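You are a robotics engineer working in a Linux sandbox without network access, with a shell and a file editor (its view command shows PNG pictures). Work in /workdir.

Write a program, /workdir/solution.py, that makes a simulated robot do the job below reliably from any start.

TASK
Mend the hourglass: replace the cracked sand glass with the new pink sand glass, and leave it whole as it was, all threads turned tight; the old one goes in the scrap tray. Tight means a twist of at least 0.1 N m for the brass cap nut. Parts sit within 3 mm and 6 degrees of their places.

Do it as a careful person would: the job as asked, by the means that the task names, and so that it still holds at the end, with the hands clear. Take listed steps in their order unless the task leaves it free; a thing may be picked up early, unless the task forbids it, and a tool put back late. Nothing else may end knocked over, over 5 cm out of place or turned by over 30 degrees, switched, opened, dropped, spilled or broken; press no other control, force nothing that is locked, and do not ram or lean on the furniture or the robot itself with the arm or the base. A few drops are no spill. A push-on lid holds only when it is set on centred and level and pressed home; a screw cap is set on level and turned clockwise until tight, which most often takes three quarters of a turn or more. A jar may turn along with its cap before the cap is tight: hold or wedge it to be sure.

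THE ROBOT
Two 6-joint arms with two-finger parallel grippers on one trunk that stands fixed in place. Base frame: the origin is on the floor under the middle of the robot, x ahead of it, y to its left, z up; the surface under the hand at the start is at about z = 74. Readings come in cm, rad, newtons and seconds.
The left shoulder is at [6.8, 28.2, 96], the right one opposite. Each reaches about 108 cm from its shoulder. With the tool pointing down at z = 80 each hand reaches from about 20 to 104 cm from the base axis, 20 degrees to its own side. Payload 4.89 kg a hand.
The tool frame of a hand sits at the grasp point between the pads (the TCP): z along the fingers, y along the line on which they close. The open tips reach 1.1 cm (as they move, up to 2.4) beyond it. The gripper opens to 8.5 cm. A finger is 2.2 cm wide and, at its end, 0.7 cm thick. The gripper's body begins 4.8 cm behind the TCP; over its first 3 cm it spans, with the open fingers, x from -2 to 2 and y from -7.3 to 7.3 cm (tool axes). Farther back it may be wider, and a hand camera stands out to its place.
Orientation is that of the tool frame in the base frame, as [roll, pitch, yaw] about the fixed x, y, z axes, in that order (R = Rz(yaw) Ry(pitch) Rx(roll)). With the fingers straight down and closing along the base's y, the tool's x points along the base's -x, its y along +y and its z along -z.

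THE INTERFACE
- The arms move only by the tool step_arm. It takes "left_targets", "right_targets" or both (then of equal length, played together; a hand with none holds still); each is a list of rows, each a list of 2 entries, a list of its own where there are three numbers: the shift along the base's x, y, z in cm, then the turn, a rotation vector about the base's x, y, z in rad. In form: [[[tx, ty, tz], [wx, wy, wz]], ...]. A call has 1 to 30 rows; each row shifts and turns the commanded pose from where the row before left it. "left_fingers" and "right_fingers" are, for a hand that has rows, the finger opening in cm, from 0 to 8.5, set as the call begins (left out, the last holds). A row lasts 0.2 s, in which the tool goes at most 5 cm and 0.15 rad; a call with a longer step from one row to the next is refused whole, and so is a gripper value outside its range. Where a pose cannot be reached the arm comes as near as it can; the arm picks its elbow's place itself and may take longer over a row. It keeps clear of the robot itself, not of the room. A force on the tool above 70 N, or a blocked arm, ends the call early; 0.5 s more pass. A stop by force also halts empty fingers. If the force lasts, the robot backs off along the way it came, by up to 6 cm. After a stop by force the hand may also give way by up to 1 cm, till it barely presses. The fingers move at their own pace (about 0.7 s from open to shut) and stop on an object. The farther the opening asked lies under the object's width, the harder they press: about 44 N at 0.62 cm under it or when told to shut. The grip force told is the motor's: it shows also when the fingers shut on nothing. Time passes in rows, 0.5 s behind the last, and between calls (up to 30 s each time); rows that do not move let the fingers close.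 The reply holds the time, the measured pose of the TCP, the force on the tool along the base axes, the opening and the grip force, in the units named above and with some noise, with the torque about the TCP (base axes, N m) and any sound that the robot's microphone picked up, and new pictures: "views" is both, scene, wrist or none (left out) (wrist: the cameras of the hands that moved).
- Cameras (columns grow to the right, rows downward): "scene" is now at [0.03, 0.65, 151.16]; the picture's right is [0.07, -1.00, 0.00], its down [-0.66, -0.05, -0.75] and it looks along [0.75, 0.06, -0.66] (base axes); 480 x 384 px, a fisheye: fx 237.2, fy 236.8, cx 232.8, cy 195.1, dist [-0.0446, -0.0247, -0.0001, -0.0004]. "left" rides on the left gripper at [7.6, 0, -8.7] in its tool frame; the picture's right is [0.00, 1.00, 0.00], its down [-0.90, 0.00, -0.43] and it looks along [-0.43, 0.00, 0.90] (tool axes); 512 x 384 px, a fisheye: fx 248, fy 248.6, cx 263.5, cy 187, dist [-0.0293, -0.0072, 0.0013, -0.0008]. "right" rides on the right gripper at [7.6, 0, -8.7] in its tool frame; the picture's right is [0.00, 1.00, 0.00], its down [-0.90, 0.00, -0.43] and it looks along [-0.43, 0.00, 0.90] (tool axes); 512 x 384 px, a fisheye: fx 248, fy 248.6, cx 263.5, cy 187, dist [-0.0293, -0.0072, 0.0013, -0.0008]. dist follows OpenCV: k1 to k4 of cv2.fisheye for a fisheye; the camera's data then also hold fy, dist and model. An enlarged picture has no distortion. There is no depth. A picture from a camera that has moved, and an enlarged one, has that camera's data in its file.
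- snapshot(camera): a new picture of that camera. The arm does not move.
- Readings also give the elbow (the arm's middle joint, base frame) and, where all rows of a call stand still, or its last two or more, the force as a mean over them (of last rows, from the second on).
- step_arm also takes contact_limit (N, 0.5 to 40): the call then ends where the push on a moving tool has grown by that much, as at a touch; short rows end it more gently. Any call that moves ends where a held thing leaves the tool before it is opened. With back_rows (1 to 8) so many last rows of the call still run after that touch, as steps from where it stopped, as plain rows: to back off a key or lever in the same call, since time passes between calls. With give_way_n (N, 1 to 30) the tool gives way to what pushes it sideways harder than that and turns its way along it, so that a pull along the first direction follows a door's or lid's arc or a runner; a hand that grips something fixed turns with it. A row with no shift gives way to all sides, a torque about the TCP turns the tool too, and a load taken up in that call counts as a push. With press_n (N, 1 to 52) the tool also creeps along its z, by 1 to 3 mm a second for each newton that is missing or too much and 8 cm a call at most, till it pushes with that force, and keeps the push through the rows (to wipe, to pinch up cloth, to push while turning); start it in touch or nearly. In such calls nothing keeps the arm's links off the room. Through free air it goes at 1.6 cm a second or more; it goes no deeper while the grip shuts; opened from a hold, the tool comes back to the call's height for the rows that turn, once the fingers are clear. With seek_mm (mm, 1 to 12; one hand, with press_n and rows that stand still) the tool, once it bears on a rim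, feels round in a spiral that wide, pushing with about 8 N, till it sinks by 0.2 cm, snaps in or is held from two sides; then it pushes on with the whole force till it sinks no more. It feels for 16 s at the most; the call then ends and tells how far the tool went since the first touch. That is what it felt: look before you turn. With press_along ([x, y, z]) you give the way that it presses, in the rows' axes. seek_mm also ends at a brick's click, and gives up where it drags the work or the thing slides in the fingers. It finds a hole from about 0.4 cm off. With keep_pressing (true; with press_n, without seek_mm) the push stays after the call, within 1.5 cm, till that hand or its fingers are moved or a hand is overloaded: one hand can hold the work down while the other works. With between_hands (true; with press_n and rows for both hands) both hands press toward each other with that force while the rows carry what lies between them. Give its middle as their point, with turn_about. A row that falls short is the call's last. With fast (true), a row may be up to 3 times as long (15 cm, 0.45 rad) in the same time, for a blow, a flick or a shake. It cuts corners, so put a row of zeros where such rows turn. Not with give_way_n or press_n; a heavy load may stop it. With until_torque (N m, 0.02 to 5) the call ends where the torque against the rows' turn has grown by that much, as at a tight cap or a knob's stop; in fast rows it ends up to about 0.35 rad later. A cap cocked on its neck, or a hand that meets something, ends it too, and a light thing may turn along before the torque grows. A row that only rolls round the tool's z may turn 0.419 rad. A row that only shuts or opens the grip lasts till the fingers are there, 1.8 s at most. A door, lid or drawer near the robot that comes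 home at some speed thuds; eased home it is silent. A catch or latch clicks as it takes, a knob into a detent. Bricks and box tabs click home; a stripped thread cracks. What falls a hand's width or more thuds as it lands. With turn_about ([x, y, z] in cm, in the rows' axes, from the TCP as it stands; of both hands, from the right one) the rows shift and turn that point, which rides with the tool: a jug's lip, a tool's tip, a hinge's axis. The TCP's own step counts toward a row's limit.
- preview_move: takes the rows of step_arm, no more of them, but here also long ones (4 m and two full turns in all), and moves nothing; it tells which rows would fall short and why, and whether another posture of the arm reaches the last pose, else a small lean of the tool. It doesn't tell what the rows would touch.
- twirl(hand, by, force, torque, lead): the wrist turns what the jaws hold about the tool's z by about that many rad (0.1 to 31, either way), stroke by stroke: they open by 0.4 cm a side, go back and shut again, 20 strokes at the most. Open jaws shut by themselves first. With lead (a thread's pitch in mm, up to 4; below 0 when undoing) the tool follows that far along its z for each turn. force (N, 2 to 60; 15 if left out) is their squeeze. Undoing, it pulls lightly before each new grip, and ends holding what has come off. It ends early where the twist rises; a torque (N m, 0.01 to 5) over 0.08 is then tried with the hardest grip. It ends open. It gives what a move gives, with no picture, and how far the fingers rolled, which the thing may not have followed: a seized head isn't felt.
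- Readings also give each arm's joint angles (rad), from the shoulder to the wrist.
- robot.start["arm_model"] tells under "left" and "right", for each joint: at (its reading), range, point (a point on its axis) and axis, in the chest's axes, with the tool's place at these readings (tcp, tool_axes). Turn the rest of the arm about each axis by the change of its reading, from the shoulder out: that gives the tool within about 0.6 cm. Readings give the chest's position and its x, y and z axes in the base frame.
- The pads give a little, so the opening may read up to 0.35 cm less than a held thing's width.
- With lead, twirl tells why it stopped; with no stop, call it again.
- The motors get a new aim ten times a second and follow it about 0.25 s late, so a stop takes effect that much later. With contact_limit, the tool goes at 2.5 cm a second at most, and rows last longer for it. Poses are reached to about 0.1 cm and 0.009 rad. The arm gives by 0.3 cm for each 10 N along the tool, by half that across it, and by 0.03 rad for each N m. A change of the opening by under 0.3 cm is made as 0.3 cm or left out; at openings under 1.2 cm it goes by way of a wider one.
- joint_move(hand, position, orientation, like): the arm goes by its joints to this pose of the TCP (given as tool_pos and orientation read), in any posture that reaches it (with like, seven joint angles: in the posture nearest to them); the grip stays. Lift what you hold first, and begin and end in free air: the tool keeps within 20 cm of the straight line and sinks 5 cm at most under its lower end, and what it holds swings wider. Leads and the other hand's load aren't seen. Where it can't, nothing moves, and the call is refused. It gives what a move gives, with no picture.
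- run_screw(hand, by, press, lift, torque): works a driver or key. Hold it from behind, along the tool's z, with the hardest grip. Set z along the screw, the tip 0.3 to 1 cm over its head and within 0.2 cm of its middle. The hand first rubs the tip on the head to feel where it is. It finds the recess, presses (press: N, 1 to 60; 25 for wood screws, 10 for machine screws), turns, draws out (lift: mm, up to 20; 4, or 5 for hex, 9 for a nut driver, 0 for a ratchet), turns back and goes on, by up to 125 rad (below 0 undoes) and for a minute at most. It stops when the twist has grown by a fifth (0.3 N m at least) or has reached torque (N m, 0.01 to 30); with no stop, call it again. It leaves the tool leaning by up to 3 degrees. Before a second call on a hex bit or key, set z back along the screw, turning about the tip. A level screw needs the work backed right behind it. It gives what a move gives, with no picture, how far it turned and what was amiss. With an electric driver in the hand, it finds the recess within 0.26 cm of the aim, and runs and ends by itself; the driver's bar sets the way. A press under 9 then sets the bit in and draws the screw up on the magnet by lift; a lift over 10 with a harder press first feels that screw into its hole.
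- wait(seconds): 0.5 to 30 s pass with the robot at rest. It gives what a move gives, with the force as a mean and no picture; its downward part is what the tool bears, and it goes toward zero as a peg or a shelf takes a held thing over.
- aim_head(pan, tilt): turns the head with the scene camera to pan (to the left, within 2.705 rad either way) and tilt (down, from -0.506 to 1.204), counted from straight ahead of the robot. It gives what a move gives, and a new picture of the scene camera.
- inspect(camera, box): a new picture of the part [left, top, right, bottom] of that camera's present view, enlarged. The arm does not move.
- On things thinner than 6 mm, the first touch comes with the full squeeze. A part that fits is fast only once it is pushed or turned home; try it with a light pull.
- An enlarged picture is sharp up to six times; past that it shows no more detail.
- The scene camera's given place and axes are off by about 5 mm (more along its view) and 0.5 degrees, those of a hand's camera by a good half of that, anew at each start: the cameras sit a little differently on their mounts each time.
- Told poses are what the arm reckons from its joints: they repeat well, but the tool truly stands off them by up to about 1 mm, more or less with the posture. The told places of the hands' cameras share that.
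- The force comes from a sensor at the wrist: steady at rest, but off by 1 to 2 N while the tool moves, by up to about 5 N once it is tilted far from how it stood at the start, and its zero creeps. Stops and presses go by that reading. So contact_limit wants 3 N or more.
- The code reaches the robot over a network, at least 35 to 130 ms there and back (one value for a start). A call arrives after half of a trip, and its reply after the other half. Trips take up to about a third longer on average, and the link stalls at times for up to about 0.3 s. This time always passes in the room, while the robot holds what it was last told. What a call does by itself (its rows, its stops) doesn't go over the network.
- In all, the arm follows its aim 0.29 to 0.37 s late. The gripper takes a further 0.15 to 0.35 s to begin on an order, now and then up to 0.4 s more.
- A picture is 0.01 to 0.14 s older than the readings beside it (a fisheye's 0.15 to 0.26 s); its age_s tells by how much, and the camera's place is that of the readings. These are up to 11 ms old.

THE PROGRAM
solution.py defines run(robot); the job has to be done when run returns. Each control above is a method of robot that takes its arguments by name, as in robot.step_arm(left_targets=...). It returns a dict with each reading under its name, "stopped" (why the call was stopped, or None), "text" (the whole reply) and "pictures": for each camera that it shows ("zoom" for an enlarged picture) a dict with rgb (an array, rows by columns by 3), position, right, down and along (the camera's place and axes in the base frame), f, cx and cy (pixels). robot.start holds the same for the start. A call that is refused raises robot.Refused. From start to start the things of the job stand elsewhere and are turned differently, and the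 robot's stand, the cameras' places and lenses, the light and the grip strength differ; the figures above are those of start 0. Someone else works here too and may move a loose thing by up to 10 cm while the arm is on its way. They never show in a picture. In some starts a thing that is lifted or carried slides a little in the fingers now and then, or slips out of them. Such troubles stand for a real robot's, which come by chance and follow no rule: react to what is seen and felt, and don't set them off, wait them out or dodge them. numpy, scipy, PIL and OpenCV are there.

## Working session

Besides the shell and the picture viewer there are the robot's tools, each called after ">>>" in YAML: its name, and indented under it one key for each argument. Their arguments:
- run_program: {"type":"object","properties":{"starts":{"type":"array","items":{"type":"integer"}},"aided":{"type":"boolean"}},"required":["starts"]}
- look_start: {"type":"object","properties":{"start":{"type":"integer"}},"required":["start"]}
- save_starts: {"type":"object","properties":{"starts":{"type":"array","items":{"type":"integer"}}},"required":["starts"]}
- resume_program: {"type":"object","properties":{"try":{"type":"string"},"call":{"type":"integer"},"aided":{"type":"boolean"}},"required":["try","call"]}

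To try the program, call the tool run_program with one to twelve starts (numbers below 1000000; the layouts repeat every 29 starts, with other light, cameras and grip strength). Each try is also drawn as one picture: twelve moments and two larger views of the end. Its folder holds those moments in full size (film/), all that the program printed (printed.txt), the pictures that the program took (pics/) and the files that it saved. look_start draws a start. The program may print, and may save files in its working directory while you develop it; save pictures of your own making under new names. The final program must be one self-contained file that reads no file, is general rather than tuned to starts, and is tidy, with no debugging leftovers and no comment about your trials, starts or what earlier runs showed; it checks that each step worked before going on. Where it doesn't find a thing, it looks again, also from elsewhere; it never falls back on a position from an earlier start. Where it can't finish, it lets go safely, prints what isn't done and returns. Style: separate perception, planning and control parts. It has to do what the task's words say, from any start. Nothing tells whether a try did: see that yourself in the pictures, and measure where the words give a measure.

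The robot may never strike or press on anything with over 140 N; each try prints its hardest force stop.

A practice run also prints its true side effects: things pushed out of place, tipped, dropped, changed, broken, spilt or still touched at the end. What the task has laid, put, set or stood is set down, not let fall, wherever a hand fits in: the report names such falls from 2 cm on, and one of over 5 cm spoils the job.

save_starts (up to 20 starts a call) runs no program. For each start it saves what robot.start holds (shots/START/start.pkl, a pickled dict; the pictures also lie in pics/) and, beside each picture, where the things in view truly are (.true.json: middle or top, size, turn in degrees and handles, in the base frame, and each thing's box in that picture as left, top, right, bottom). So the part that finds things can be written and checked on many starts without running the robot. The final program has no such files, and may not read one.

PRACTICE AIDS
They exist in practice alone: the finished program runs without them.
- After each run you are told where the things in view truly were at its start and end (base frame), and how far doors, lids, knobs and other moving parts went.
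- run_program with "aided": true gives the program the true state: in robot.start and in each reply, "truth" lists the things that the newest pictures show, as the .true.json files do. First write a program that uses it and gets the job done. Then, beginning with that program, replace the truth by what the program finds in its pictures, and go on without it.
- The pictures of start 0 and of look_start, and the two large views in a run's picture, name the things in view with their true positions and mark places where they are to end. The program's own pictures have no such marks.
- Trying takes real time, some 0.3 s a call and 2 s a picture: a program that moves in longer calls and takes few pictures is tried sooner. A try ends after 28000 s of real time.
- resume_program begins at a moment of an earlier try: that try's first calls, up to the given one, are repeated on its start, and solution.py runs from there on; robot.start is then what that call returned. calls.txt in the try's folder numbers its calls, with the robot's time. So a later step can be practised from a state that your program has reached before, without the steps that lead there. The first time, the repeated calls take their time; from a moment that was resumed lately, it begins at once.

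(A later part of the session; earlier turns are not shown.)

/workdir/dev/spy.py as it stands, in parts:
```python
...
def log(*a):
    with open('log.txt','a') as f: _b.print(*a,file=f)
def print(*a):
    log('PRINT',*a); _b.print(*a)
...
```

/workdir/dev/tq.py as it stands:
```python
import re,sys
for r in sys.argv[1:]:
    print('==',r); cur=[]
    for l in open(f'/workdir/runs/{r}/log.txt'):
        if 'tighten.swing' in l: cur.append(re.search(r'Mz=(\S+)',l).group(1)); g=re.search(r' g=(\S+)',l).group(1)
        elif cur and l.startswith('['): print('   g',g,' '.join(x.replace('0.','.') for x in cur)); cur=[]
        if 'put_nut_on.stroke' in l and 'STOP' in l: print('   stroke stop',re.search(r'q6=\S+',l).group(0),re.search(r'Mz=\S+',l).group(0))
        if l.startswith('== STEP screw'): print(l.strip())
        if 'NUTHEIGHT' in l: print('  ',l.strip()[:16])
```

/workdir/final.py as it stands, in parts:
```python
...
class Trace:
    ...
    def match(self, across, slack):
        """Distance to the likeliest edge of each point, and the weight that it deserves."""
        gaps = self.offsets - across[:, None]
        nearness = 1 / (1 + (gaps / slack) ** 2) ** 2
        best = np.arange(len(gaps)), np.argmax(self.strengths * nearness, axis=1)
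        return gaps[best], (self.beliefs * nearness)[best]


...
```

```bash
cd /workdir; cat > dev/around.sh <<'E'
#!/bin/bash
# around.sh run pattern before after [width] [nth]
n=$(grep -n "$2" runs/$1/log.txt | sed -n "${6:-1}p" | cut -d: -f1)
sed -n "$((n-$3)),$((n+$4))p" runs/$1/log.txt | grep -v ZOOM | sed 's/stopped in row/row/; s/the force on the tool changed.*/TOUCH/; s/the torque grew.*/TORQUE/; s/ err= / /; s/, /,/g; s/  */ /g; s/| pink[^|]*//; s/| cracked.*//' | cut -c1-${5:-190}
E
chmod +x dev/around.sh; dev/around.sh 021_start6 "^TB" 18 3 260; echo; dev/around.sh 021_start9 "^TB" 22 12; echo; dev/around.sh 021_start10 "^TB" 40 3
```

```text
[310] travel.cross.go l t=516.4 p=[66.61,33.36,99.07] tilt=[-3. -3.] q6=-0.222 F=[-1.0,-1.1,-0.7] Mz=0.01 w=3.2 g=0.0 
[311] travel.cross.go l t=518.3 p=[62.17,10.66,98.91] tilt=[-5. 9.] q6=-0.211 F=[-0.8,-0.4,-0.1] Mz=0.01 w=8.46 g=0.0 
[312] find.travel.go l t=519.4 p=[62.08,10.66,98.01] tilt=[ 2. -2.] q6=-0.213 F=[-0.7,-0.4,0.8] Mz=0.03 w=8.46 g=0.1 
 T frame [62.3,10.5,82.5] -85.0 0 | plate [62.3,10.5,90.0] -85.0 0 | nut [53.1,32.0,75.0] 150.0 0 | nut [60.1,32.4,75.0] 154.0 0 | nut [66.7,33.4,75.0] -156.0 0 
 FIT base [62.2 10.55 73.99] yaw 5.3 tilt 0.0 d=[ 0.1 -0.07 -0.01] s=0.55 w=8.46 base:0.60 knob:0.48 plate:0.66 post1:0.12 stud0:0.58 stud1:0.46 stud2:0.44
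[315] travel.cross.go l t=522.2 p=[62.26,10.55,96.53] tilt=[ 2. -5.] q6=-0.206 F=[-0.9,-0.4,0.3] Mz=0.02 w=3.63 g=0.2 
[316] take_out.take.go l t=523.0 p=[62.16,10.55,96.51] tilt=[2. 3.] q6=-0.209 F=[-1.1,0.0,0.1] Mz=0.02 w=3.63 g=0.0 
[317] take_out.take.go l t=525.3 p=[62.26,10.52,92.79] tilt=[-0. -4.] q6=-0.213 F=[-0.5,-0.3,0.4] Mz=0.03 w=3.63 g=0.1 
[318] take.settle.go l t=526.2 p=[62.16,10.54,92.82] tilt=[-0. 4.] q6=-0.201 F=[-0.7,-0.7,0.7] Mz=0.01 w=3.63 g=0.1 
[319] take.close_on.set_fingers l t=528.1 p=[62.17,10.53,92.82] tilt=[-0. 4.] q6=-0.201 F=[-0.4,-0.3,0.7] Mz=0.0 w=2.07 g=13.2 
[320] take_out.rise.go l t=530.4 p=[62.15,10.53,96.53] tilt=[-0. 4.] q6=-0.201 F=[-0.8,-0.8,-1.7] Mz=-0.02 w=2.07 g=13.1 
 T frame [62.3,10.5,82.5] -85.0 0 | plate [62.3,10.5,93.7] -85.0 0 | nut [53.1,32.0,75.0] 150.0 0 | nut [60.1,32.4,75.0] 154.0 0 | nut [66.7,33.4,75.0] -156.0 0 
 FIT plate [62.18 10.57 93.88] yaw 5.5 tilt 0.3 d=[-0.01 0.01 -0.03] s=0.61 w=2.07 hole1:0.85 hole2:0.67 knob:0.28 plate:0.69
 FIT plate [62.18 10.57 93.88] yaw 5.5 tilt 0.3 d=[-0.01 0.01 -0.03] s=0.61 w=2.07 hole1:0.85 hole2:0.67 knob:0.28 plate:0.69
 HOLD end plate shift [-0.02 0.04 -0. ] turn [-0.06 0.34 -0.1 ] at [-0.04 0.07 1.82]
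[324] travel.cross.go l t=533.7 p=[59.39,-2.74,96.73] tilt=[1. 1.] q6=-0.185 F=[-0.8,-0.1,-0.2] Mz=-0.02 w=1.09 g=0.0 STOP row 8 (left hand): the held thing left the tool; the commanded pose is now the measured one EXTRA ['heard: thud']
TB check_grip < play < go < cross < travel < set_down < park < take_plate_off < st
PRINT Trouble in 'take the end plate off': the end plate has left the fingers.
[325] free_fingers.set_fingers l t=534.8 p=[59.38,-2.79,96.73] tilt=[-1. 3.] q6=-0.183 F=[-0.7,-0.6,0.1] Mz=0.0 w=3.63 g=0.1 
== STEP take the end plate off 534.8

[450] put_plate_on.insert.go l t=712.6 p=[65.39,7.03,96.63] tilt=[-3. -0.] q6=-0.201 F=[-0.1,0.4,-0.7] Mz=0.0 w=2.08 g=12.6 
[451] put_plate_on.insert.go l t=713.9 p=[65.37,7.03,95.33] tilt=[ 7. -2.] q6=-0.201 F=[0.5,0.3,-0.6] Mz=-0.01 w=2.08 g=12.3 
[452] insert.lower.go l t=719.3 p=[65.35,7.02,92.74] tilt=[ 9. -3.] q6=-0.208 F=[-0.1,-0.1,0.6] Mz=-0.01 w=2.08 g=12.7 STOP row 24 (left hand): TOUCH
[453] put_plate_on.let_go.set_fingers l t=720.8 p=[65.35,7.02,92.74] tilt=[ 9. -3.] q6=-0.208 F=[-0.2,0.0,0.4] Mz=-0.01 w=3.6 g=0.0 
[454] let_go.rise.go l t=722.6 p=[65.35,7.04,97.72] tilt=[ 9. -3.] q6=-0.209 F=[0.1,-0.2,-0.4] Mz=-0.02 w=3.6 g=0.0 
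[456] travel.cross.go l t=724.2 p=[65.42,6.95,98.01] tilt=[-6. -1.] q6=-0.194 F=[-0.3,-0.4,0.0] Mz=-0.02 w=8.51 g=0.1 
 T frame [65.4,6.9,82.5] -84.0 0 | plate [65.3,7.0,90.0] -84.0 0 | nut [54.9,29.5,75.0] -166.0 0 | nut [62.4,29.4,75.0] -164.0 0 | nut [69.4,29.0,75.0] -162.0 0 
 FIT base [65.4 7.05 74.01] yaw 5.7 tilt 0.0 d=[-0.02 0.06 -0.01] s=0.50 w=8.51 base:0.39 knob:0.54 plate:0.65 post1:0.19 stud0:0.53 stud1:0.23 stud2:0.34
== STEP screw nut 1 tight 724.2
[460] travel.cross.go l t=726.6 p=[65.45,6.97,99.01] tilt=[-6. -1.] q6=-0.194 F=[-0.3,-0.1,0.0] Mz=-0.01 w=8.51 g=0.1 
[461] travel.cross.go l t=728.8 p=[54.89,29.54,98.98] tilt=[3. 3.] q6=-0.267 F=[0.2,-0.2,0.2] Mz=-0.02 w=3.23 g=0.1 
[462] find.travel.go l t=734.6 p=[54.85,29.51,86.29] tilt=[5. 3.] q6=-0.264 F=[-0.6,0.0,-0.2] Mz=-0.01 w=3.23 g=0.1 
[463] find.travel.go l t=737.3 p=[54.98,29.57,81.26] tilt=[-5. -5.] q6=-0.269 F=[0.1,-0.3,0.2] Mz=0.0 w=3.23 g=0.1 
 T frame [65.4,6.9,82.5] -84.0 0 | plate [65.3,7.0,90.0] -84.0 0 | nut [54.9,29.5,75.0] -166.0 0 | nut [62.4,29.4,75.0] -164.0 0 | nut [69.4,29.0,75.0] -162.0 0 
 FIT nut [54.92 29.54 74.02] yaw -157.1 tilt 0.0 d=[-0.01 -0. -0. ] s=0.74 w=3.23 nut:0.74
[466] fetch.take.go l t=739.4 p=[54.86,29.57,81.28] tilt=[-5. -5.] q6=-0.269 F=[-0.2,0.3,0.1] Mz=-0.01 w=3.23 g=0.0 
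[467] fetch.take.go l t=742.1 p=[55.01,29.58,76.75] tilt=[-5. -5.] q6=-0.269 F=[-0.1,0.2,0.1] Mz=-0.01 w=3.23 g=0.1 
[468] take.settle.go l t=742.9 p=[54.92,29.48,76.75] tilt=[-5. -5.] q6=-0.267 F=[0.5,0.1,-0.2] Mz=-0.02 w=3.23 g=0.0 
[469] take.settle.go l t=743.8 p=[54.94,29.59,76.77] tilt=[-5. -5.] q6=-0.269 F=[0.3,0.1,-0.3] Mz=0.0 w=3.23 g=0.0 
[470] take.close_on.set_fingers l t=745.1 p=[54.94,29.58,76.77] tilt=[-5. -5.] q6=-0.269 F=[0.0,0.1,-0.3] Mz=-0.01 w=1.63 g=0.0 
TB close_on < take < fetch < start_nut < put_nut_on < st
PRINT Trouble in 'screw nut 1 tight': the fingers missed the cap nut.
[471] free_fingers.set_fingers l t=746.5 p=[54.94,29.58,76.77] tilt=[-5. -5.] q6=-0.269 F=[0.2,0.3,-0.3] Mz=0.0 w=3.65 g=0.1 
== STEP screw nut 1 tight 746.5
[473] travel.cross.go l t=747.5 p=[54.93,29.59,79.84] tilt=[-3. -5.] q6=-0.269 F=[0.1,-0.3,-0.4] Mz=-0.02 w=3.65 g=0.1 
[474] travel.cross.go l t=749.0 p=[54.91,29.58,81.24] tilt=[-3. 2.] q6=-0.272 F=[0.3,0.1,0.1] Mz=-0.01 w=3.23 g=0.0 
 T frame [65.4,6.9,82.5] -84.0 0 | plate [65.3,7.0,90.0] -84.0 0 | nut [56.7,38.4,75.0] -166.0 0 | nut [62.4,29.4,75.0] -164.0 0 | nut [69.4,29.0,75.0] -162.0 0 
 FIT nut [54.92 29.57 74.02] yaw -157.1 tilt 0.0 d=[-0. 0.03 -0. ] s=0.01 w=3.23 nut:0.01
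[477] travel.cross.go l t=752.1 p=[54.89,29.55,99.05] tilt=[-2. 4.] q6=-0.272 F=[0.0,0.4,-0.9] Mz=-0.01 w=3.23 g=0.0 
[478] travel.cross.go l t=753.5 p=[46.29,31.76,109.95] tilt=[4. 1.] q6=-0.325 F=[0.2,-0.1,-0.4] Mz=0.01 w=8.51 g=0.0 
 T frame [65.4,6.9,82.5] -84.0 0 | plate [65.3,7.0,90.0] -84.0 0 | nut [56.7,38.4,75.0] -166.0 0 | nut [62.4,29.4,75.0] -164.0 0 | nut [69.4,29.0,75.0] -162.0 0 

[756] find.travel.go l t=1243.4 p=[72.11,26.05,81.23] tilt=[3. 5.] q6=-0.197 F=[-0.4,0.6,0.1] Mz=0.05 w=3.16 g=0.0 
 T frame [69.1,5.3,82.5] -112.0 0 | plate [69.2,5.3,90.0] -112.0 0 | nut [73.4,3.5,91.2] 130.0 0 | nut [68.4,10.0,91.2] 141.0 0 | nut [72.0,26.1,75.0] -164.0 0 
 FIT nut [72.07 26.02 74. ] yaw -149.4 tilt 0.0 d=[-0.01 -0. 0. ] s=0.72 w=3.16 nut:0.72
[759] fetch.take.go l t=1245.8 p=[72.01,26.07,81.25] tilt=[3. 5.] q6=-0.197 F=[0.1,0.4,0.0] Mz=0.05 w=3.16 g=0.1 
[760] fetch.take.go l t=1248.4 p=[72.12,25.95,76.75] tilt=[3. 5.] q6=-0.195 F=[0.4,0.4,0.4] Mz=0.05 w=3.16 g=0.0 
[761] take.settle.go l t=1249.4 p=[72.12,25.95,76.76] tilt=[3. 5.] q6=-0.195 F=[0.1,0.5,0.4] Mz=0.05 w=3.16 g=0.1 
[762] take.settle.go l t=1250.5 p=[72.01,26.07,76.79] tilt=[3. 5.] q6=-0.197 F=[0.4,0.9,0.4] Mz=0.04 w=3.19 g=0.1 
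[763] take.settle.go l t=1251.5 p=[71.99,25.98,76.65] tilt=[3. 5.] q6=-0.195 F=[0.0,0.7,0.7] Mz=0.03 w=3.19 g=0.1 
[764] take.close_on.set_fingers l t=1252.9 p=[72.08,25.98,76.69] tilt=[3. 5.] q6=-0.195 F=[-0.4,0.4,0.9] Mz=0.03 w=2.07 g=11.3 
[765] fetch.rise.go l t=1254.7 p=[72.07,25.96,78.27] tilt=[1. 5.] q6=-0.195 F=[-0.4,-0.2,-0.7] Mz=0.02 w=2.07 g=11.5 
 T frame [69.1,5.3,82.5] -112.0 0 | plate [69.2,5.3,90.0] -112.0 0 | nut [73.4,3.5,91.2] 130.0 0 | nut [68.4,10.0,91.2] 141.0 0 | nut [72.0,26.0,76.6] -164.0 0 
 FIT nut [72.1 25.89 75.6 ] yaw -149.4 tilt 0.3 d=[ 0.05 -0.11 0.02] s=0.74 w=2.07 nut:0.74
 FIT nut [72.1 25.89 75.6 ] yaw -149.4 tilt 0.3 d=[ 0.05 -0.11 0.02] s=0.74 w=2.07 nut:0.74
 HOLD cap nut shift [ 0.02 -0.1 0.03] turn [ 0.02 -0.28 0.09] at [ 0.04 -0.08 1.55]
[768] travel.cross.go l t=1258.7 p=[72.06,25.97,94.98] tilt=[3. 5.] q6=-0.195 F=[-0.1,-0.1,-0.4] Mz=0.02 w=2.07 g=11.1 
[769] travel.cross.go l t=1262.1 p=[65.57,2.33,96.86] tilt=[5. 4.] q6=-0.131 F=[0.0,-0.3,-0.5] Mz=0.03 w=2.07 g=11.2 
 T frame [69.1,5.3,82.5] -112.0 0 | plate [69.2,5.3,90.0] -112.0 0 | nut [73.4,3.5,91.2] 130.0 0 | nut [68.4,10.0,91.2] 141.0 0 | nut [65.5,2.4,95.2] 179.0 0 
 FIT base [69.18 5.27 74.01] yaw -20.9 tilt 0.0 d=[-0.01 0.1 0.01] s=0.52 w=2.07 base:0.82 knob:0.57 nut1:0.62 plate:0.53 post1:0.01 post2:0.20 stud2:0.19
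 T frame [69.1,5.3,82.5] -112.0 0 | plate [69.2,5.3,90.0] -112.0 0 | nut [73.4,3.5,91.2] 130.0 0 | nut [68.4,10.0,91.2] 141.0 0 | nut [65.5,2.4,95.2] 179.0 0 
 FIT nut [65.52 2.29 94.24] yaw -166.4 tilt 0.3 d=[0.01 0.01 0.08] s=0.65 w=2.07 nut:0.65
 FIT nut [65.52 2.29 94.24] yaw -166.4 tilt 0.3 d=[0.01 0.01 0.08] s=0.65 w=2.07 nut:0.65
 HOLD cap nut shift [ 0.04 -0. -0.07] turn [0.06 0.06 0.09] at [ 0.09 -0.08 1.48]
[773] start_nut.insert.go l t=1264.8 p=[65.59,2.32,96.85] tilt=[-3. 11.] q6=-0.12 F=[0.0,0.4,-0.1] Mz=0.05 w=2.07 g=11.1 
[774] start_nut.insert.go l t=1266.8 p=[65.7,2.32,94.2] tilt=[1. 6.] q6=-0.129 F=[0.3,-0.7,-0.4] Mz=0.03 w=2.07 g=11.0 
[775] insert.lower.go l t=1268.9 p=[65.68,2.31,93.67] tilt=[-1. 7.] q6=-0.129 F=[0.9,-0.7,0.5] Mz=0.05 w=2.07 g=10.7 STOP row 7 (left hand): TOUCH
[776] start_nut.rise.go l t=1269.9 p=[65.68,2.31,93.67] tilt=[1. 6.] q6=-0.129 F=[0.6,-0.6,2.1] Mz=0.05 w=2.07 g=11.3 
[777] start_nut.stroke.swing l t=1274.7 p=[65.47,2.21,93.67] tilt=[-0. -8.] q6=-2.803 F=[1.1,-0.5,3.5] Mz=0.04 w=2.07 g=11.1 
[778] put_nut_on.start_nut.set_fingers l t=1276.0 p=[65.44,2.24,93.56] tilt=[-0. -8.] q6=-2.803 F=[0.0,-0.2,0.8] Mz=0.03 w=3.19 g=0.0 
[779] start_nut.settle.go l t=1277.0 p=[65.58,2.3,93.59] tilt=[2. 1.] q6=-2.803 F=[0.1,-0.3,0.1] Mz=0.03 w=3.19 g=0.0 
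[780] put_nut_on.regrip.wind l t=1280.6 p=[65.58,2.32,93.58] tilt=[1. 1.] q6=2.806 F=[0.7,0.4,0.0] Mz=0.02 w=3.19 g=0.0 
 T frame [69.1,5.3,82.5] -112.0 0 | plate [69.2,5.4,90.0] -112.0 0 | nut [73.4,3.5,91.2] 130.0 0 | nut [68.4,10.0,91.2] 141.0 0 | nut [65.6,2.1,91.9] 25.0 10 
 FIT nut [65.65 2.03 90.75] yaw 0.0 tilt 0.0 d=[ 0.09 -0.27 -0.01] s=0.22 w=3.19 nut:0.22
 FIT nut [65.65 2.02 90.75] yaw 0.0 tilt 0.0 d=[ 0. -0.02 -0. ] s=0.22 w=3.19 nut:0.22
 FIT nut [65.6 2.11 90.76] yaw -0.0 tilt 0.0 d=[0.02 0. 0. ] s=0.25 w=3.19 nut:0.25
 FIT nut [65.65 2.02 90.75] yaw 0.0 tilt 0.0 d=[-0.07 0.05 -0. ] s=0.22 w=3.19 nut:0.22
TB regrip < put_nut_on < st
PRINT Trouble in 'screw nut 3 tight': the nut is not between the fingers.
[783] free_fingers.set_fingers l t=1283.7 p=[65.58,2.31,93.59] tilt=[1. 1.] q6=2.805 F=[0.8,0.5,0.2] Mz=0.03 w=3.61 g=0.2 
== STEP screw nut 3 tight 1283.7
```

```bash
cd /workdir && python3 dev/tq.py 021_start7 021_start8 021_start9 021_start10 021_start11 | grep -v "STEP" | cut -c1-150
```

```text
== 021_start7
   NUTHEIGHT 0.0145
   NUTHEIGHT 0.0193
   NUTHEIGHT -0.019
   stroke stop q6=0.763 Mz=-0.04
   g 27.2 .04 .03 .08 .05 .06 .07 .08 .14 .13 .18 .17 .16 .16 .15 .16 .15 .15 .15 .15 .17
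   NUTHEIGHT -0.017
   stroke stop q6=1.026 Mz=-0.03
   g 27.2 .03 .04 .05 .04 .05 .06 .07 .1 .13 .11 .13 .11 .12 .08 .12 .07 .06 .09 .1
   stroke stop q6=2.719 Mz=-0.05
   g 27.1 .06 .08 .1 .16 .16 .19 .12 .18 .17 .16 .17 .14 .18 .15
   NUTHEIGHT -0.006
   stroke stop q6=0.888 Mz=-0.04
   g 26.4 .05 .06 .09 .09 .08 .1 .16 .17 .17 .18 .14 .13 .13 .13 .12 .08 .11 .14
   NUTHEIGHT -0.009
== 021_start8
   NUTHEIGHT 0.0139
   NUTHEIGHT 0.0111
   NUTHEIGHT 0.0128
   stroke stop q6=-1.499 Mz=0.01
   g 43.1 .05 .04 .02 .02 .02 .02 .03 .03 .03 .01
   stroke stop q6=0.192 Mz=0.07
   g 43.7 .03 .0 .03 .04 .05 .05 .04 .03 .02 .02 .03 .04 .04 .02
   stroke stop q6=-2.431 Mz=-0.02
   g 44.2 .06 .05 .04 .05 .06 .1 .1 .13 .14 .2 .21 .2
   NUTHEIGHT -0.037
   stroke stop q6=1.086 Mz=0.0
   g 43.9 .04 .06 .04 .07 .08 .08 .08 .13 .14 .13 .18 .21 .23
   NUTHEIGHT 0.0086
   stroke stop q6=-2.562 Mz=0.01
   g 43.9 .02 .02 .03 .04 .02 .01 .02 .03 .03 .02 .02 .04
   stroke stop q6=1.295 Mz=-0.03
   g 44.1 .07 .1 .09 .12 .16 .18 .23 .24
   NUTHEIGHT 0.0072
== 021_start9
   NUTHEIGHT 0.0089
   NUTHEIGHT -0.010
   NUTHEIGHT -0.008
   stroke stop q6=1.134 Mz=-0.05
   g 21.0 -.02 -.02 -.02 .01 .02 .03 .03 .02 .02 .06 .06 .09 .08 .08 .11 .11 .16 .11 .11 .12 .11 .11 .11 .09 .09
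   NUTHEIGHT -0.006
   stroke stop q6=0.588 Mz=-0.04
   g 20.8 .01 .02 .03 .04 .02 .03 .01 .04 .06 .04 .07 .06 .07 .1 .09 .11 .08 .09 .08 .11 .09 .11 .08 .08
   g 20.9 .11 .09 .09 .07 .03 .04 .07 .04 .01 .01 .03
   stroke stop q6=2.552 Mz=-0.04
   g 21.1 .08 .08 .1 .05 .02 .06 .05 .06 .02 .03 -.01
   stroke stop q6=2.501 Mz=-0.04
   g 21.1 .08 .1 .09 .1 .08 .06 .01 .03 .04 .05 .03 .01
   stroke stop q6=2.501 Mz=-0.04
   g 21.0 .16 .12 .1 .1 .07 .06 .07 .07 .05 .07 .05
   NUTHEIGHT 0.0124
   stroke stop q6=0.637 Mz=-0.06
   g 20.2 .04 .04 .03 .05 .09 .07 .09 .09 .09 .07 .06 .1 .08 .1 .07 .09 .07
   stroke stop q6=2.639 Mz=-0.05
   g 20.6 -.02 -.01 .02 .03 .07 .11 .14 .16
   NUTHEIGHT 0.0229
== 021_start10
   NUTHEIGHT 0.0251
   NUTHEIGHT 0.0084
   NUTHEIGHT 0.0002
   stroke stop q6=0.876 Mz=-0.02
   g 28.1 .12 .12 .15 .18 .19 .2 .19 .2 .16 .17 .16 .1 .09 .07
   NUTHEIGHT -0.034
   stroke stop q6=-1.358 Mz=0.03
   g 28.5 .04 .04 .05 .04 .04 .03 .02 .03 .03 .05 .05
   stroke stop q6=-0.407 Mz=-0.04
   g 28.9 .09 .09 .13 .1 .1 .09 .08 .11 .1 .05 .05
   stroke stop q6=2.587 Mz=-0.07
   g 28.6 .17 .21 .22 .17 .17 .19 .22 .2 .16 .16 .15
   NUTHEIGHT -0.005
   NUTHEIGHT None
== 021_start11
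   NUTHEIGHT -0.026
   NUTHEIGHT -0.016
   NUTHEIGHT -0.013
   stroke stop q6=0.99 Mz=-0.05
   g 31.4 .06 .04 .04 .07 .08 .07 .13 .11 .13 .16 .17 .16 .14 .13 .1 .11 .1 .13 .14 .11
   NUTHEIGHT 0.0037
   stroke stop q6=1.011 Mz=-0.05
   g 31.1 .04 .07 .05 .08 .12 .12 .12 .18 .17 .17 .14 .13 .13 .16 .16 .13 .16 .17
   NUTHEIGHT -0.012
   stroke stop q6=0.497 Mz=-0.06
   g 31.7 .01 .04 .05 .12 .09 .12 .14 .16 .13 .16 .2 .18
   NUTHEIGHT -0.027
```

```bash
cd /workdir && cat > dev/holds.py <<'E'
import re,sys,glob
import numpy as np
for r in sys.argv[1:]:
    out=[]; n=0
    for l in open(r+'/log.txt'):
        m=re.match(r'\[(\d+)\]',l)
        if m: n=int(m.group(1))
        if l.startswith('   HOLD'):
            v=[np.array(x.split(),float) for x in re.findall(r'\[([^\]]*)\]',l)]
            if np.abs(v[0]).max()>0.3 or np.abs(v[1]).max()>1.5: out.append(f'   [{n}] '+re.sub(' +',' ',l.strip())[5:])
        if 'heard' in l: out.append(f'   [{n}] '+l.split()[1]+l[l.index('EXTRA')+5:].rstrip()[:80])
        if l.startswith('PRINT') and 'mended' not in l and l[6:70] not in ''.join(out): out.append(f'   [{n}] '+l[6:110].rstrip())
    print(r, 'searches',sum('search.' in l and 'ZOOM' in l for l in open(r+'/log.txt'))); print('\n'.join(out)) if out else 0
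E
python3 dev/holds.py runs/021_* runs/018_start[12] runs/014_*; dev/around.sh 021_start10 "^TB" 0 14
```

```text
runs/021_start10 searches 0
   [782] Trouble in 'screw nut 3 tight': the nut is not between the fingers.
   [792] Trouble in 'screw nut 3 tight': a place is out of the left arm's reach.
   [793] Not done: screw nut 3 tight, put the hourglass back, clear the hands.
runs/021_start11 searches 0
runs/021_start6 searches 5
   [324] travel.cross.go ['heard: thud']
   [324] Trouble in 'take the end plate off': the end plate has left the fingers.
   [353] Trouble in 'take the end plate off': the end plate is nowhere to be seen.
   [461] Not done: take the end plate off, put the cracked glass in the tray, put the pink glass in, put the end
runs/021_start7 searches 0
runs/021_start8 searches 0
runs/021_start9 searches 0
   [470] Trouble in 'screw nut 1 tight': the fingers missed the cap nut.
runs/018_start1 searches 0
runs/018_start2 searches 0
runs/014_start1 searches 5
   [543] Stopped: the cap nut cannot be made out. Not done: screw nut 2 tight, screw nut 3 tight, put the hourgla
runs/014_start18 searches 0
runs/014_start2 searches 0
   [338] Stopped: the cracked glass found no footing. Not done: put the cracked glass in the tray, put the pink g
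runs/014_start3 searches 0
runs/014_start6 searches 0
   [23] the hourglass left the fingers; trying again
   [25] Stopped: the left arm was stopped: stopped in row 2 (left hand): the held thing left the tool; the comma
runs/014_start7 searches 0
TB regrip < put_nut_on < st
PRINT Trouble in 'screw nut 3 tight': the nut is not between the fingers.
[783] free_fingers.set_fingers l t=1283.7 p=[65.58,2.31,93.59] tilt=[1. 1.] q6=2.805 F=[0.8,0.5,0.2] Mz=0.03 w=3.61 g=0.2 
== STEP screw nut 3 tight 1283.7
[784] travel.cross.go l t=1284.8 p=[65.55,2.32,95.49] tilt=[1. 1.] q6=2.805 F=[0.1,-0.2,0.0] Mz=0.02 w=3.61 g=0.1 
[785] travel.cross.go l t=1289.2 p=[65.57,2.32,96.99] tilt=[-2. -0.] q6=0.398 F=[0.3,0.1,-0.2] Mz=0.02 w=3.19 g=0.1 
 T frame [69.1,5.3,82.5] -112.0 0 | plate [69.2,5.4,90.0] -112.0 0 | nut [73.4,3.5,91.2] 130.0 0 | nut [68.4,10.0,91.2] 141.0 0 | nut [65.6,2.1,91.9] 25.0 10 
 FIT base [69.13 5.25 73.97] yaw -22.1 tilt 0.0 d=[-0.05 -0.02 -0.03] s=0.40 w=3.19 base:0.55 knob:0.59 nut0:0.56 nut1:0.64 nut2:0.06 plate:0.27 post2:0.39
 FIT base [69.13 5.25 73.97] yaw -22.1 tilt 0.0 d=[-0.14 -0.02 -0.03] s=0.40 w=3.19 base:0.55 knob:0.59 nut0:0.57 nut1:0.64 nut2:0.06 plate:0.27 post2:0.40
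 FIT base [69. 5.02 74. ] yaw -19.4 tilt 0.0 d=[-0.01 0.02 -0. ] s=0.28 w=3.19 base:0.20 knob:0.05 nut0:0.62 nut1:0.15 nut2:0.15 plate:0.22 post1:0.16 post2:0.10
 FIT base [69.52 5.4 74. ] yaw -15.4 tilt 0.0 d=[-0.02 -0.12 -0. ] s=0.21 w=3.19 base:0.23 knob:0.23 nut0:0.07 nut1:0.20 nut2:0.27 plate:0.35 post1:0.15 post2:0.09
 FIT base [69.22 5.29 73.91] yaw -22.2 tilt 0.2 d=[-0.06 0.02 -0.09] s=0.42 w=3.19 base:0.79 knob:0.76 nut0:0.60 nut1:0.59 nut2:0.06 plate:0.35 post2:0.28
 FIT base [69.21 5.28 73.92] yaw -22.2 tilt 0.2 d=[ 0.2 0.28 -0.08] s=0.42 w=3.19 base:0.77 knob:0.76 nut0:0.60 nut1:0.60 nut2:0.06 plate:0.35 post2:0.29
 FIT base [69.18 5.28 74.13] yaw -16.9 tilt 0.8 d=[-0.36 -0.25 0.13] s=0.33 w=3.19 base:0.82 knob:0.11 nut0:0.06 nut1:0.59 nut2:0.31 plate:0.38 post1:0.10 post2:0.05
```

View /workdir/runs/021_start6/film.png

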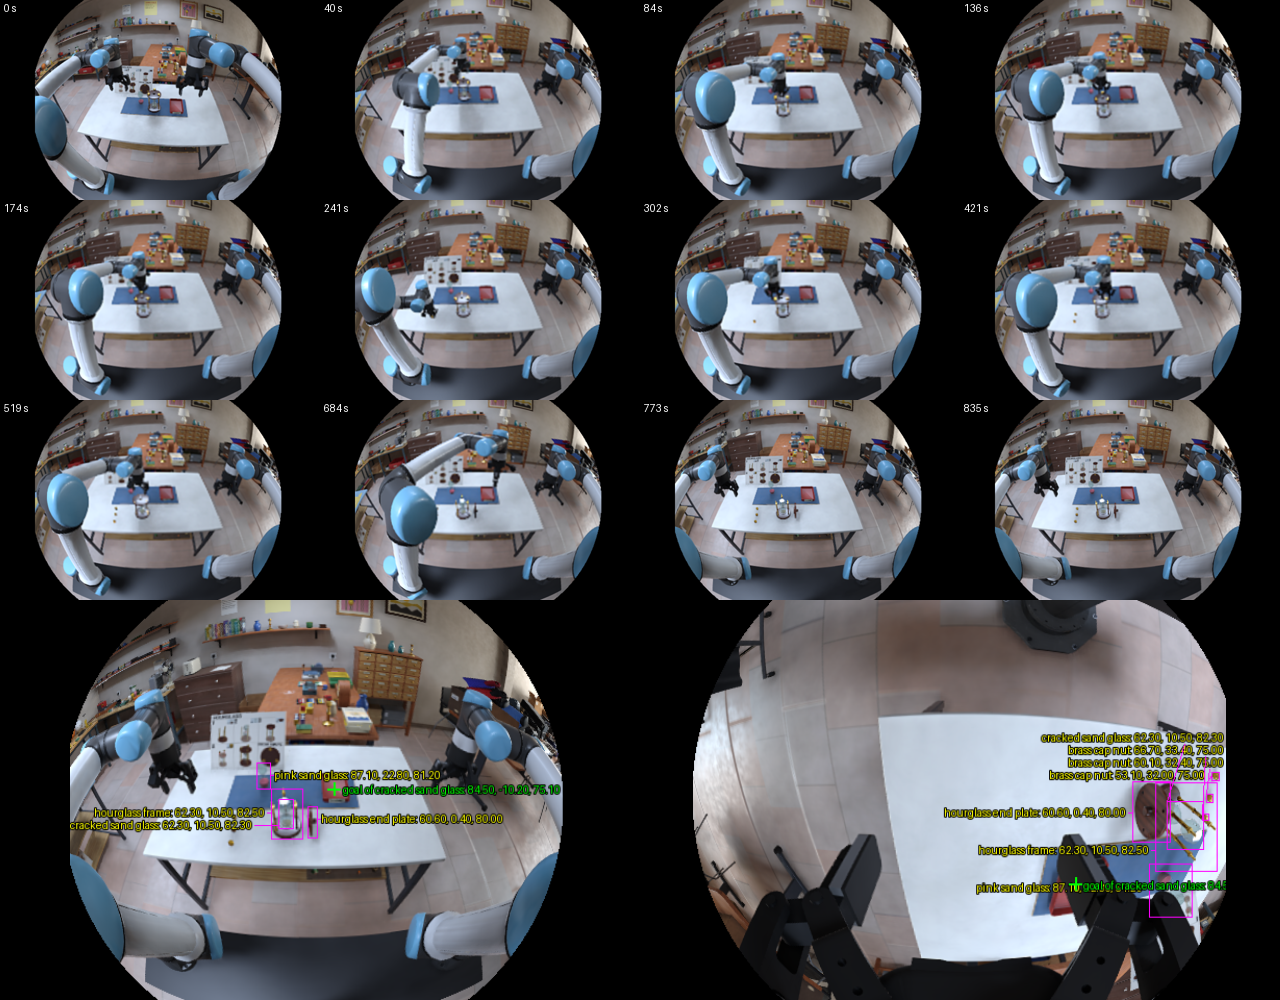

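```bash
cd /workdir && grep -n "tighten.set_fingers\|tighten.close_on" runs/021_start9/log.txt | head -4 | cut -c1-150; cat > dev/x4.py <<'E'
import numpy as np
def run(robot):
    S=[[0,0,0],[0,0,0]]; last={}
    def call(rows,**k):
        r=robot.step_arm(left_targets=rows,**k); last.update(r); return r
    def tr():
        r=robot.snapshot(camera='left'); T=[t for t in r['truth'] if 'frame' in t['name'] or ('nut' in t['name'] and t['centre'][2]>85)]; return f"frame {T[0]['yaw']} rel {(T[1]['yaw']-T[0]['yaw'])%360}",np.array(T[1]['centre'])
    def fing(w): return call([S],left_fingers=w)
    def dz(z): return call([[[0,0,z/3],[0,0,0]]]*3)
    fing(3.2); bias=np.array(last['left_tool_pos'])-tr()[1]; bias[2]=1.95
    def centre(c,q=None):
        fing(3.2)
        if q is not None:
            a=last['left_joint angles'][6]-q; n=int(abs(a)/0.4)+1; call([[[0,0,0],[0,0,-a/n]]]*n)
        call([[(c+bias-last['left_tool_pos']).tolist(),[0,0,0]],S])
    def turn(a,n,T):
        q=last['left_joint angles'][6]; r=call([[[0,0,0],[0,0,-a]]]*n,until_torque=T)
        return f"T={T} a={a} {'STOP' if r['stopped'] else 'none'} turned {np.degrees(q-r['left_joint angles'][6]):.1f} Mz {r['left_moment'][2]} Fz {r['left_contact_force'][2]} z {r['left_tool_pos'][2]}"
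    s,c=tr(); print(s); centre(c,1.5)
    for T in (0.02,0.03,0.05): print('free',turn(0.01,25,T))
    centre(c+[0,0,0.3],1.5); fing(0); out=[]
    for i in range(7): r=dz(-0.25); out.append(f"{r['left_contact_force'][2]}@{r['left_tool_pos'][2]}")
    print('axial',out,r['left_grip_force']); dz(1.5)
    for T in (0.12,0.15,0.18,0.21,0.25):
        centre(c,1.5); fing(0); dz(-0.4); t=turn(0.01,25,T); fing(3.2); s,c=tr(); print(t,s)
    centre(c,1.0); fing(0); dz(-0.4); out=[]
    for i in range(6):
        for j in range(3): out.append(str(call([[[0,0,0],[0,0,0.035]]])['left_moment'][2]))
        s,c=tr(); out.append('('+s+')')
    print('loosen',' '.join(out))
    centre(c,1.5); fing(0); dz(-0.4); out=[]
    for i in range(9):
        for j in range(3): out.append(str(call([[[0,0,0],[0,0,-0.035]]])['left_moment'][2]))
        s,c=tr(); out.append('('+s+')')
    print('tighten',' '.join(out)); fing(3.2)
E
cp dev/x4.py solution.py
```

```text
747:[561] tighten.close_on.set_fingers l t=889.3 p=[70.29, 7.52, 93.2] tilt=[1. 2.] q6=1.497 F=[-1.2, 1.4, 0.1] Mz=-0.04 w=2.08 g=20.4  
774:[588] put_nut_on.tighten.set_fingers l t=913.4 p=[70.38, 7.56, 92.7] tilt=[ 1. -3.] q6=0.623 F=[0.5, 0.4, 0.4] Mz=-0.02 w=3.2 g=0.1  
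886:[682] tighten.close_on.set_fingers l t=1058.9 p=[63.37, 11.73, 93.15] tilt=[-3.  3.] q6=1.496 F=[-2.1, 1.6, 0.3] Mz=-0.04 w=2.03 g=20.8  
912:[708] put_nut_on.tighten.set_fingers l t=1082.0 p=[63.44, 11.76, 92.7] tilt=[-2.  5.] q6=0.661 F=[-0.2, -0.1, 0.3] Mz=-0.02 w=3.2 g=0.0  
```

>>> resume_program:
  try: "runs/021_start9"
  call: 588
  aided: true

```text
start 9: the program ran to its end; ended at 1072 s after 132 calls; force stops 0; side effects: none; picture: runs/022_start9/film.png
truly, at the start (base frame, cm): hourglass frame middle [82.4, 6.7, 83.2], turned -91.0 degrees; pink sand glass middle [88.6, 19.6, 81.2], turned -91.0 degrees; hourglass end plate middle [82.4, 6.7, 90.7], turned -91.0 degrees; brass cap nut middle [87.1, 6.6, 91.9], turned -91.0 degrees; brass cap nut middle [80.1, 10.8, 91.9], turned -91.0 degrees; brass cap nut middle [80.0, 2.7, 91.9], turned -91.0 degrees; cracked sand glass middle [82.4, 6.7, 83.0], turned -91.0 degrees; scrap tray top [85.1, -13.3, 75.1], turned -91.0 degrees
truly, at the end (base frame, cm): hourglass frame middle [66.3, 6.9, 82.5], turned -89.0 degrees; pink sand glass middle [66.3, 7.0, 82.3], turned -135.0 degrees; hourglass end plate middle [66.3, 7.0, 90.0], turned -90.0 degrees; brass cap nut middle [71.0, 7.0, 91.2], turned 137.0 degrees; brass cap nut middle [62.4, 29.4, 75.0], turned -164.0 degrees; brass cap nut middle [69.4, 29.0, 75.0], turned -162.0 degrees; cracked sand glass middle [83.5, -13.8, 81.6], turned -127.0 degrees; scrap tray top [85.1, -13.3, 75.1], turned -91.0 degrees; blue work board middle [85.4, 6.7, 74.3], turned -91.0 degrees; scrap tray middle [85.1, -13.3, 76.2], turned -91.0 degrees
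frame -86.0 rel 231.0
free T=0.02 a=0.01 none turned 14.2 Mz -0.02 Fz 0.0 z 93.12
free T=0.03 a=0.01 none turned 14.3 Mz -0.02 Fz -0.8 z 93.12
free T=0.05 a=0.01 none turned 14.1 Mz -0.02 Fz -0.4 z 93.12
axial ['5.5@93.53', '8.5@93.51', '10.9@93.35', '12.3@93.17', '11.4@92.88', '11.7@92.62', '16.2@92.62'] 20.5
T=0.12 a=0.01 none turned 14.1 Mz 0.12 Fz 4.5 z 93.06 frame -92.0 rel 229.0
T=0.15 a=0.01 STOP turned 2.7 Mz -0.06 Fz 0.4 z 93.15 frame -92.0 rel 229.0
T=0.18 a=0.01 STOP turned 8.3 Mz -0.04 Fz -0.3 z 93.12 frame -96.0 rel 228.0
T=0.21 a=0.01 none turned 14.0 Mz 0.13 Fz 3.7 z 93.03 frame -98.0 rel 227.0
T=0.25 a=0.01 none turned 13.7 Mz 0.12 Fz 5.6 z 93.01 frame -101.0 rel 227.0
loosen -0.06 -0.04 -0.02 (frame -102.0 rel 227.0) -0.04 -0.07 -0.08 (frame -103.0 rel 227.0) -0.07 -0.11 -0.1 (frame -100.0 rel 227.0) -0.12 -0.11 -0.07 (frame -96.0 rel 229.0) -0.16 -0.11 -0.09 (frame -91.0 rel 229.0) -0.12 -0.05 -0.02 (frame -85.0 rel 229.0)
tighten 0.05 0.11 0.15 (frame -89.0 rel 229.0) 0.11 0.14 0.12 (frame -89.0 rel 228.0) 0.12 0.07 0.11 (frame -89.0 rel 228.0) 0.05 0.07 0.05 (frame -89.0 rel 228.0) 0.02 0.03 -0.01 (frame -89.0 rel 227.0) 0.04 0.04 0.06 (frame -89.0 rel 227.0) 0.08 0.14 0.16 (frame -89.0 rel 227.0) 0.12 0.12 0.14 (frame -89.0 rel 227.0) 0.12 0.13 0.1 (frame -89.0 rel 226.0)
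```

```bash
cd /workdir && cat > dev/x5.py <<'E'
import numpy as np
from scipy.spatial.transform import Rotation as Ro
def run(robot):
    S=[[0,0,0],[0,0,0]]; last=dict(robot.start); D=np.diag([-1.,1,-1])
    def call(h,rows,f=None,**k):
        a={h+'_targets':rows,**k}
        if f is not None: a[h+'_fingers']=f
        r=robot.step_arm(**a); last.update(r)
        x=[l for l in r['text'].split('\n') if 'heard' in l]
        if x: print('   ',x)
        return r
    def go(h,p,f=None,yaw=None,pace=4.):
        d=np.array(p,float)-last[h+'_tool_pos']; w=np.zeros(3)
        if yaw is not None: w=Ro.from_matrix(Ro.from_rotvec([0,0,yaw]).as_matrix()@D@Ro.from_euler('xyz',last[h+'_orientation']).as_matrix().T).as_rotvec()
        n=int(max(np.linalg.norm(d)/pace,np.linalg.norm(w)/0.14))+1; call(h,[[(d/n).tolist(),(w/n).tolist()]]*n,f)
    def truth(name,h):
        robot.wait(seconds=3); r=robot.snapshot(camera=h); T=[t for t in r['truth'] if name in t['name'] and t['centre'][2]<88]
        if not T or len(T)<(2 if name=='nut' else 1): T=[t for t in robot.snapshot(camera='scene')['truth'] if name in t['name'] and t['centre'][2]<88]
        return T
    h='left'; go(h,[70.3,7.5,101],3.2); go(h,[60,28,104],3.2,0.); c=np.array([62.4,29.4,75.]); other=np.array([69.4,29,75])
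    for i,v in enumerate((0,2,0,1,2,0.5)):
        go(h,[c[0],c[1],84],4.0); go(h,[c[0],c[1],76.75],pace=1.); call(h,[S],1.7); go(h,[58,24,95])
        call(h,[[[0,v,0],[0,0,0]]]*4,3.2); at=np.round(last['left_tool_pos']); go(h,[55,30,106],8.5)
        T=sorted(truth('nut',h),key=lambda t:-np.linalg.norm(np.array(t['centre'])-other)); t=T[0]; print('nut v',v*5,'hand',at,t['centre'],t.get('yaw'),t.get('tilt'))
        c=np.array(t['centre']); robot.inspect(camera='left',box=[136,40,396,300])
        if len(T)<2 or c[2]<74.5 or np.hypot(c[0]-66,c[1]-7)<14: c,other=other,c
    go(h,[46,38,110]); h='right'; go(h,[60,-30,104],5.9,0.4); go(h,[83.5,-13.8,100]); go(h,[83.5,-13.8,86.4],pace=1.); call(h,[S],4.2); go(h,[83.5,-13.8,94]); c=np.array([60,-25.,0])
    for z in (2,5,10,17):
        go(h,[60,-25,94]); go(h,[60,-25,85.3+z]); call(h,[[[0,-1,0],[0,0,0]]]*4,6.5); go(h,[55,-27,110],8.5); t=truth('cracked',h)[0]; print('glass from',z,t['centre'],t.get('yaw'),t.get('tilt')); c=t['centre']
        robot.inspect(camera='right',box=[136,40,396,300])
        if t['tilt']>20: break
        go(h,[c[0],c[1],100],5.9); go(h,[c[0],c[1],85.3],pace=1.); call(h,[S],4.2)
E
cp dev/x5.py solution.py
```

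```text
(no output)
```

>>> resume_program:
  try: "runs/021_start9"
  call: 588
  aided: true

```text
start 9: the program ran to its end; ended at 1082 s after 102 calls; force stops 0; side effects: hourglass nut2 on the floor; hourglass cracked is still touched; hourglass cracked was dropped, not set down; picture: runs/023_start9/film.png
truly, at the start (base frame, cm): hourglass frame middle [82.4, 6.7, 83.2], turned -91.0 degrees; pink sand glass middle [88.6, 19.6, 81.2], turned -91.0 degrees; hourglass end plate middle [82.4, 6.7, 90.7], turned -91.0 degrees; brass cap nut middle [87.1, 6.6, 91.9], turned -91.0 degrees; brass cap nut middle [80.1, 10.8, 91.9], turned -91.0 degrees; brass cap nut middle [80.0, 2.7, 91.9], turned -91.0 degrees; cracked sand glass middle [82.4, 6.7, 83.0], turned -91.0 degrees; scrap tray top [85.1, -13.3, 75.1], turned -91.0 degrees
truly, at the end (base frame, cm): hourglass frame middle [65.6, 7.1, 82.5], turned -86.0 degrees; pink sand glass middle [65.6, 7.2, 82.3], turned -131.0 degrees; hourglass end plate middle [65.6, 7.2, 90.0], turned -86.0 degrees; brass cap nut middle [70.3, 7.5, 91.2], turned 145.0 degrees; brass cap nut middle [1.4, -32.4, 1.0], turned -81.0 degrees; cracked sand glass middle [60.1, -26.9, 80.5], turned -114.0 degrees; scrap tray top [85.1, -13.3, 75.1], turned -91.0 degrees; scrap tray middle [85.1, -13.3, 76.2], turned -91.0 degrees; blue work board middle [85.4, 6.7, 74.3], turned -91.0 degrees
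    ['heard: thud']
nut v 0 hand [58. 24. 95.] [69.8, 35.8, 75.0] -96.0 90
    ['heard: thud']
nut v 10 hand [58. 32. 95.] [57.6, 25.8, 75.0] -117.0 90
    ['heard: thud']
    ['heard: thud, thud, thud']
nut v 0 hand [58. 24. 95.] [1.4, -32.4, 1.0] -81.0 90
    ['heard: thud']
nut v 5 hand [58. 28. 95.] [58.3, 25.0, 75.0] 168.0 0
    ['heard: thud']
nut v 10 hand [58. 32. 95.] [58.0, 27.2, 75.0] 144.0 0
    ['heard: thud']
nut v 2.5 hand [58. 26. 95.] [77.0, 10.0, 75.7] -26.0 180
glass from 2 [59.9, -25.3, 80.5] -124.0 0
glass from 5 [59.9, -26.0, 80.5] -123.0 0
    ['heard: thud']
glass from 10 [60.0, -25.6, 80.5] -120.0 0
    ['heard: thud']
glass from 17 [60.1, -26.9, 80.5] -114.0 0
```

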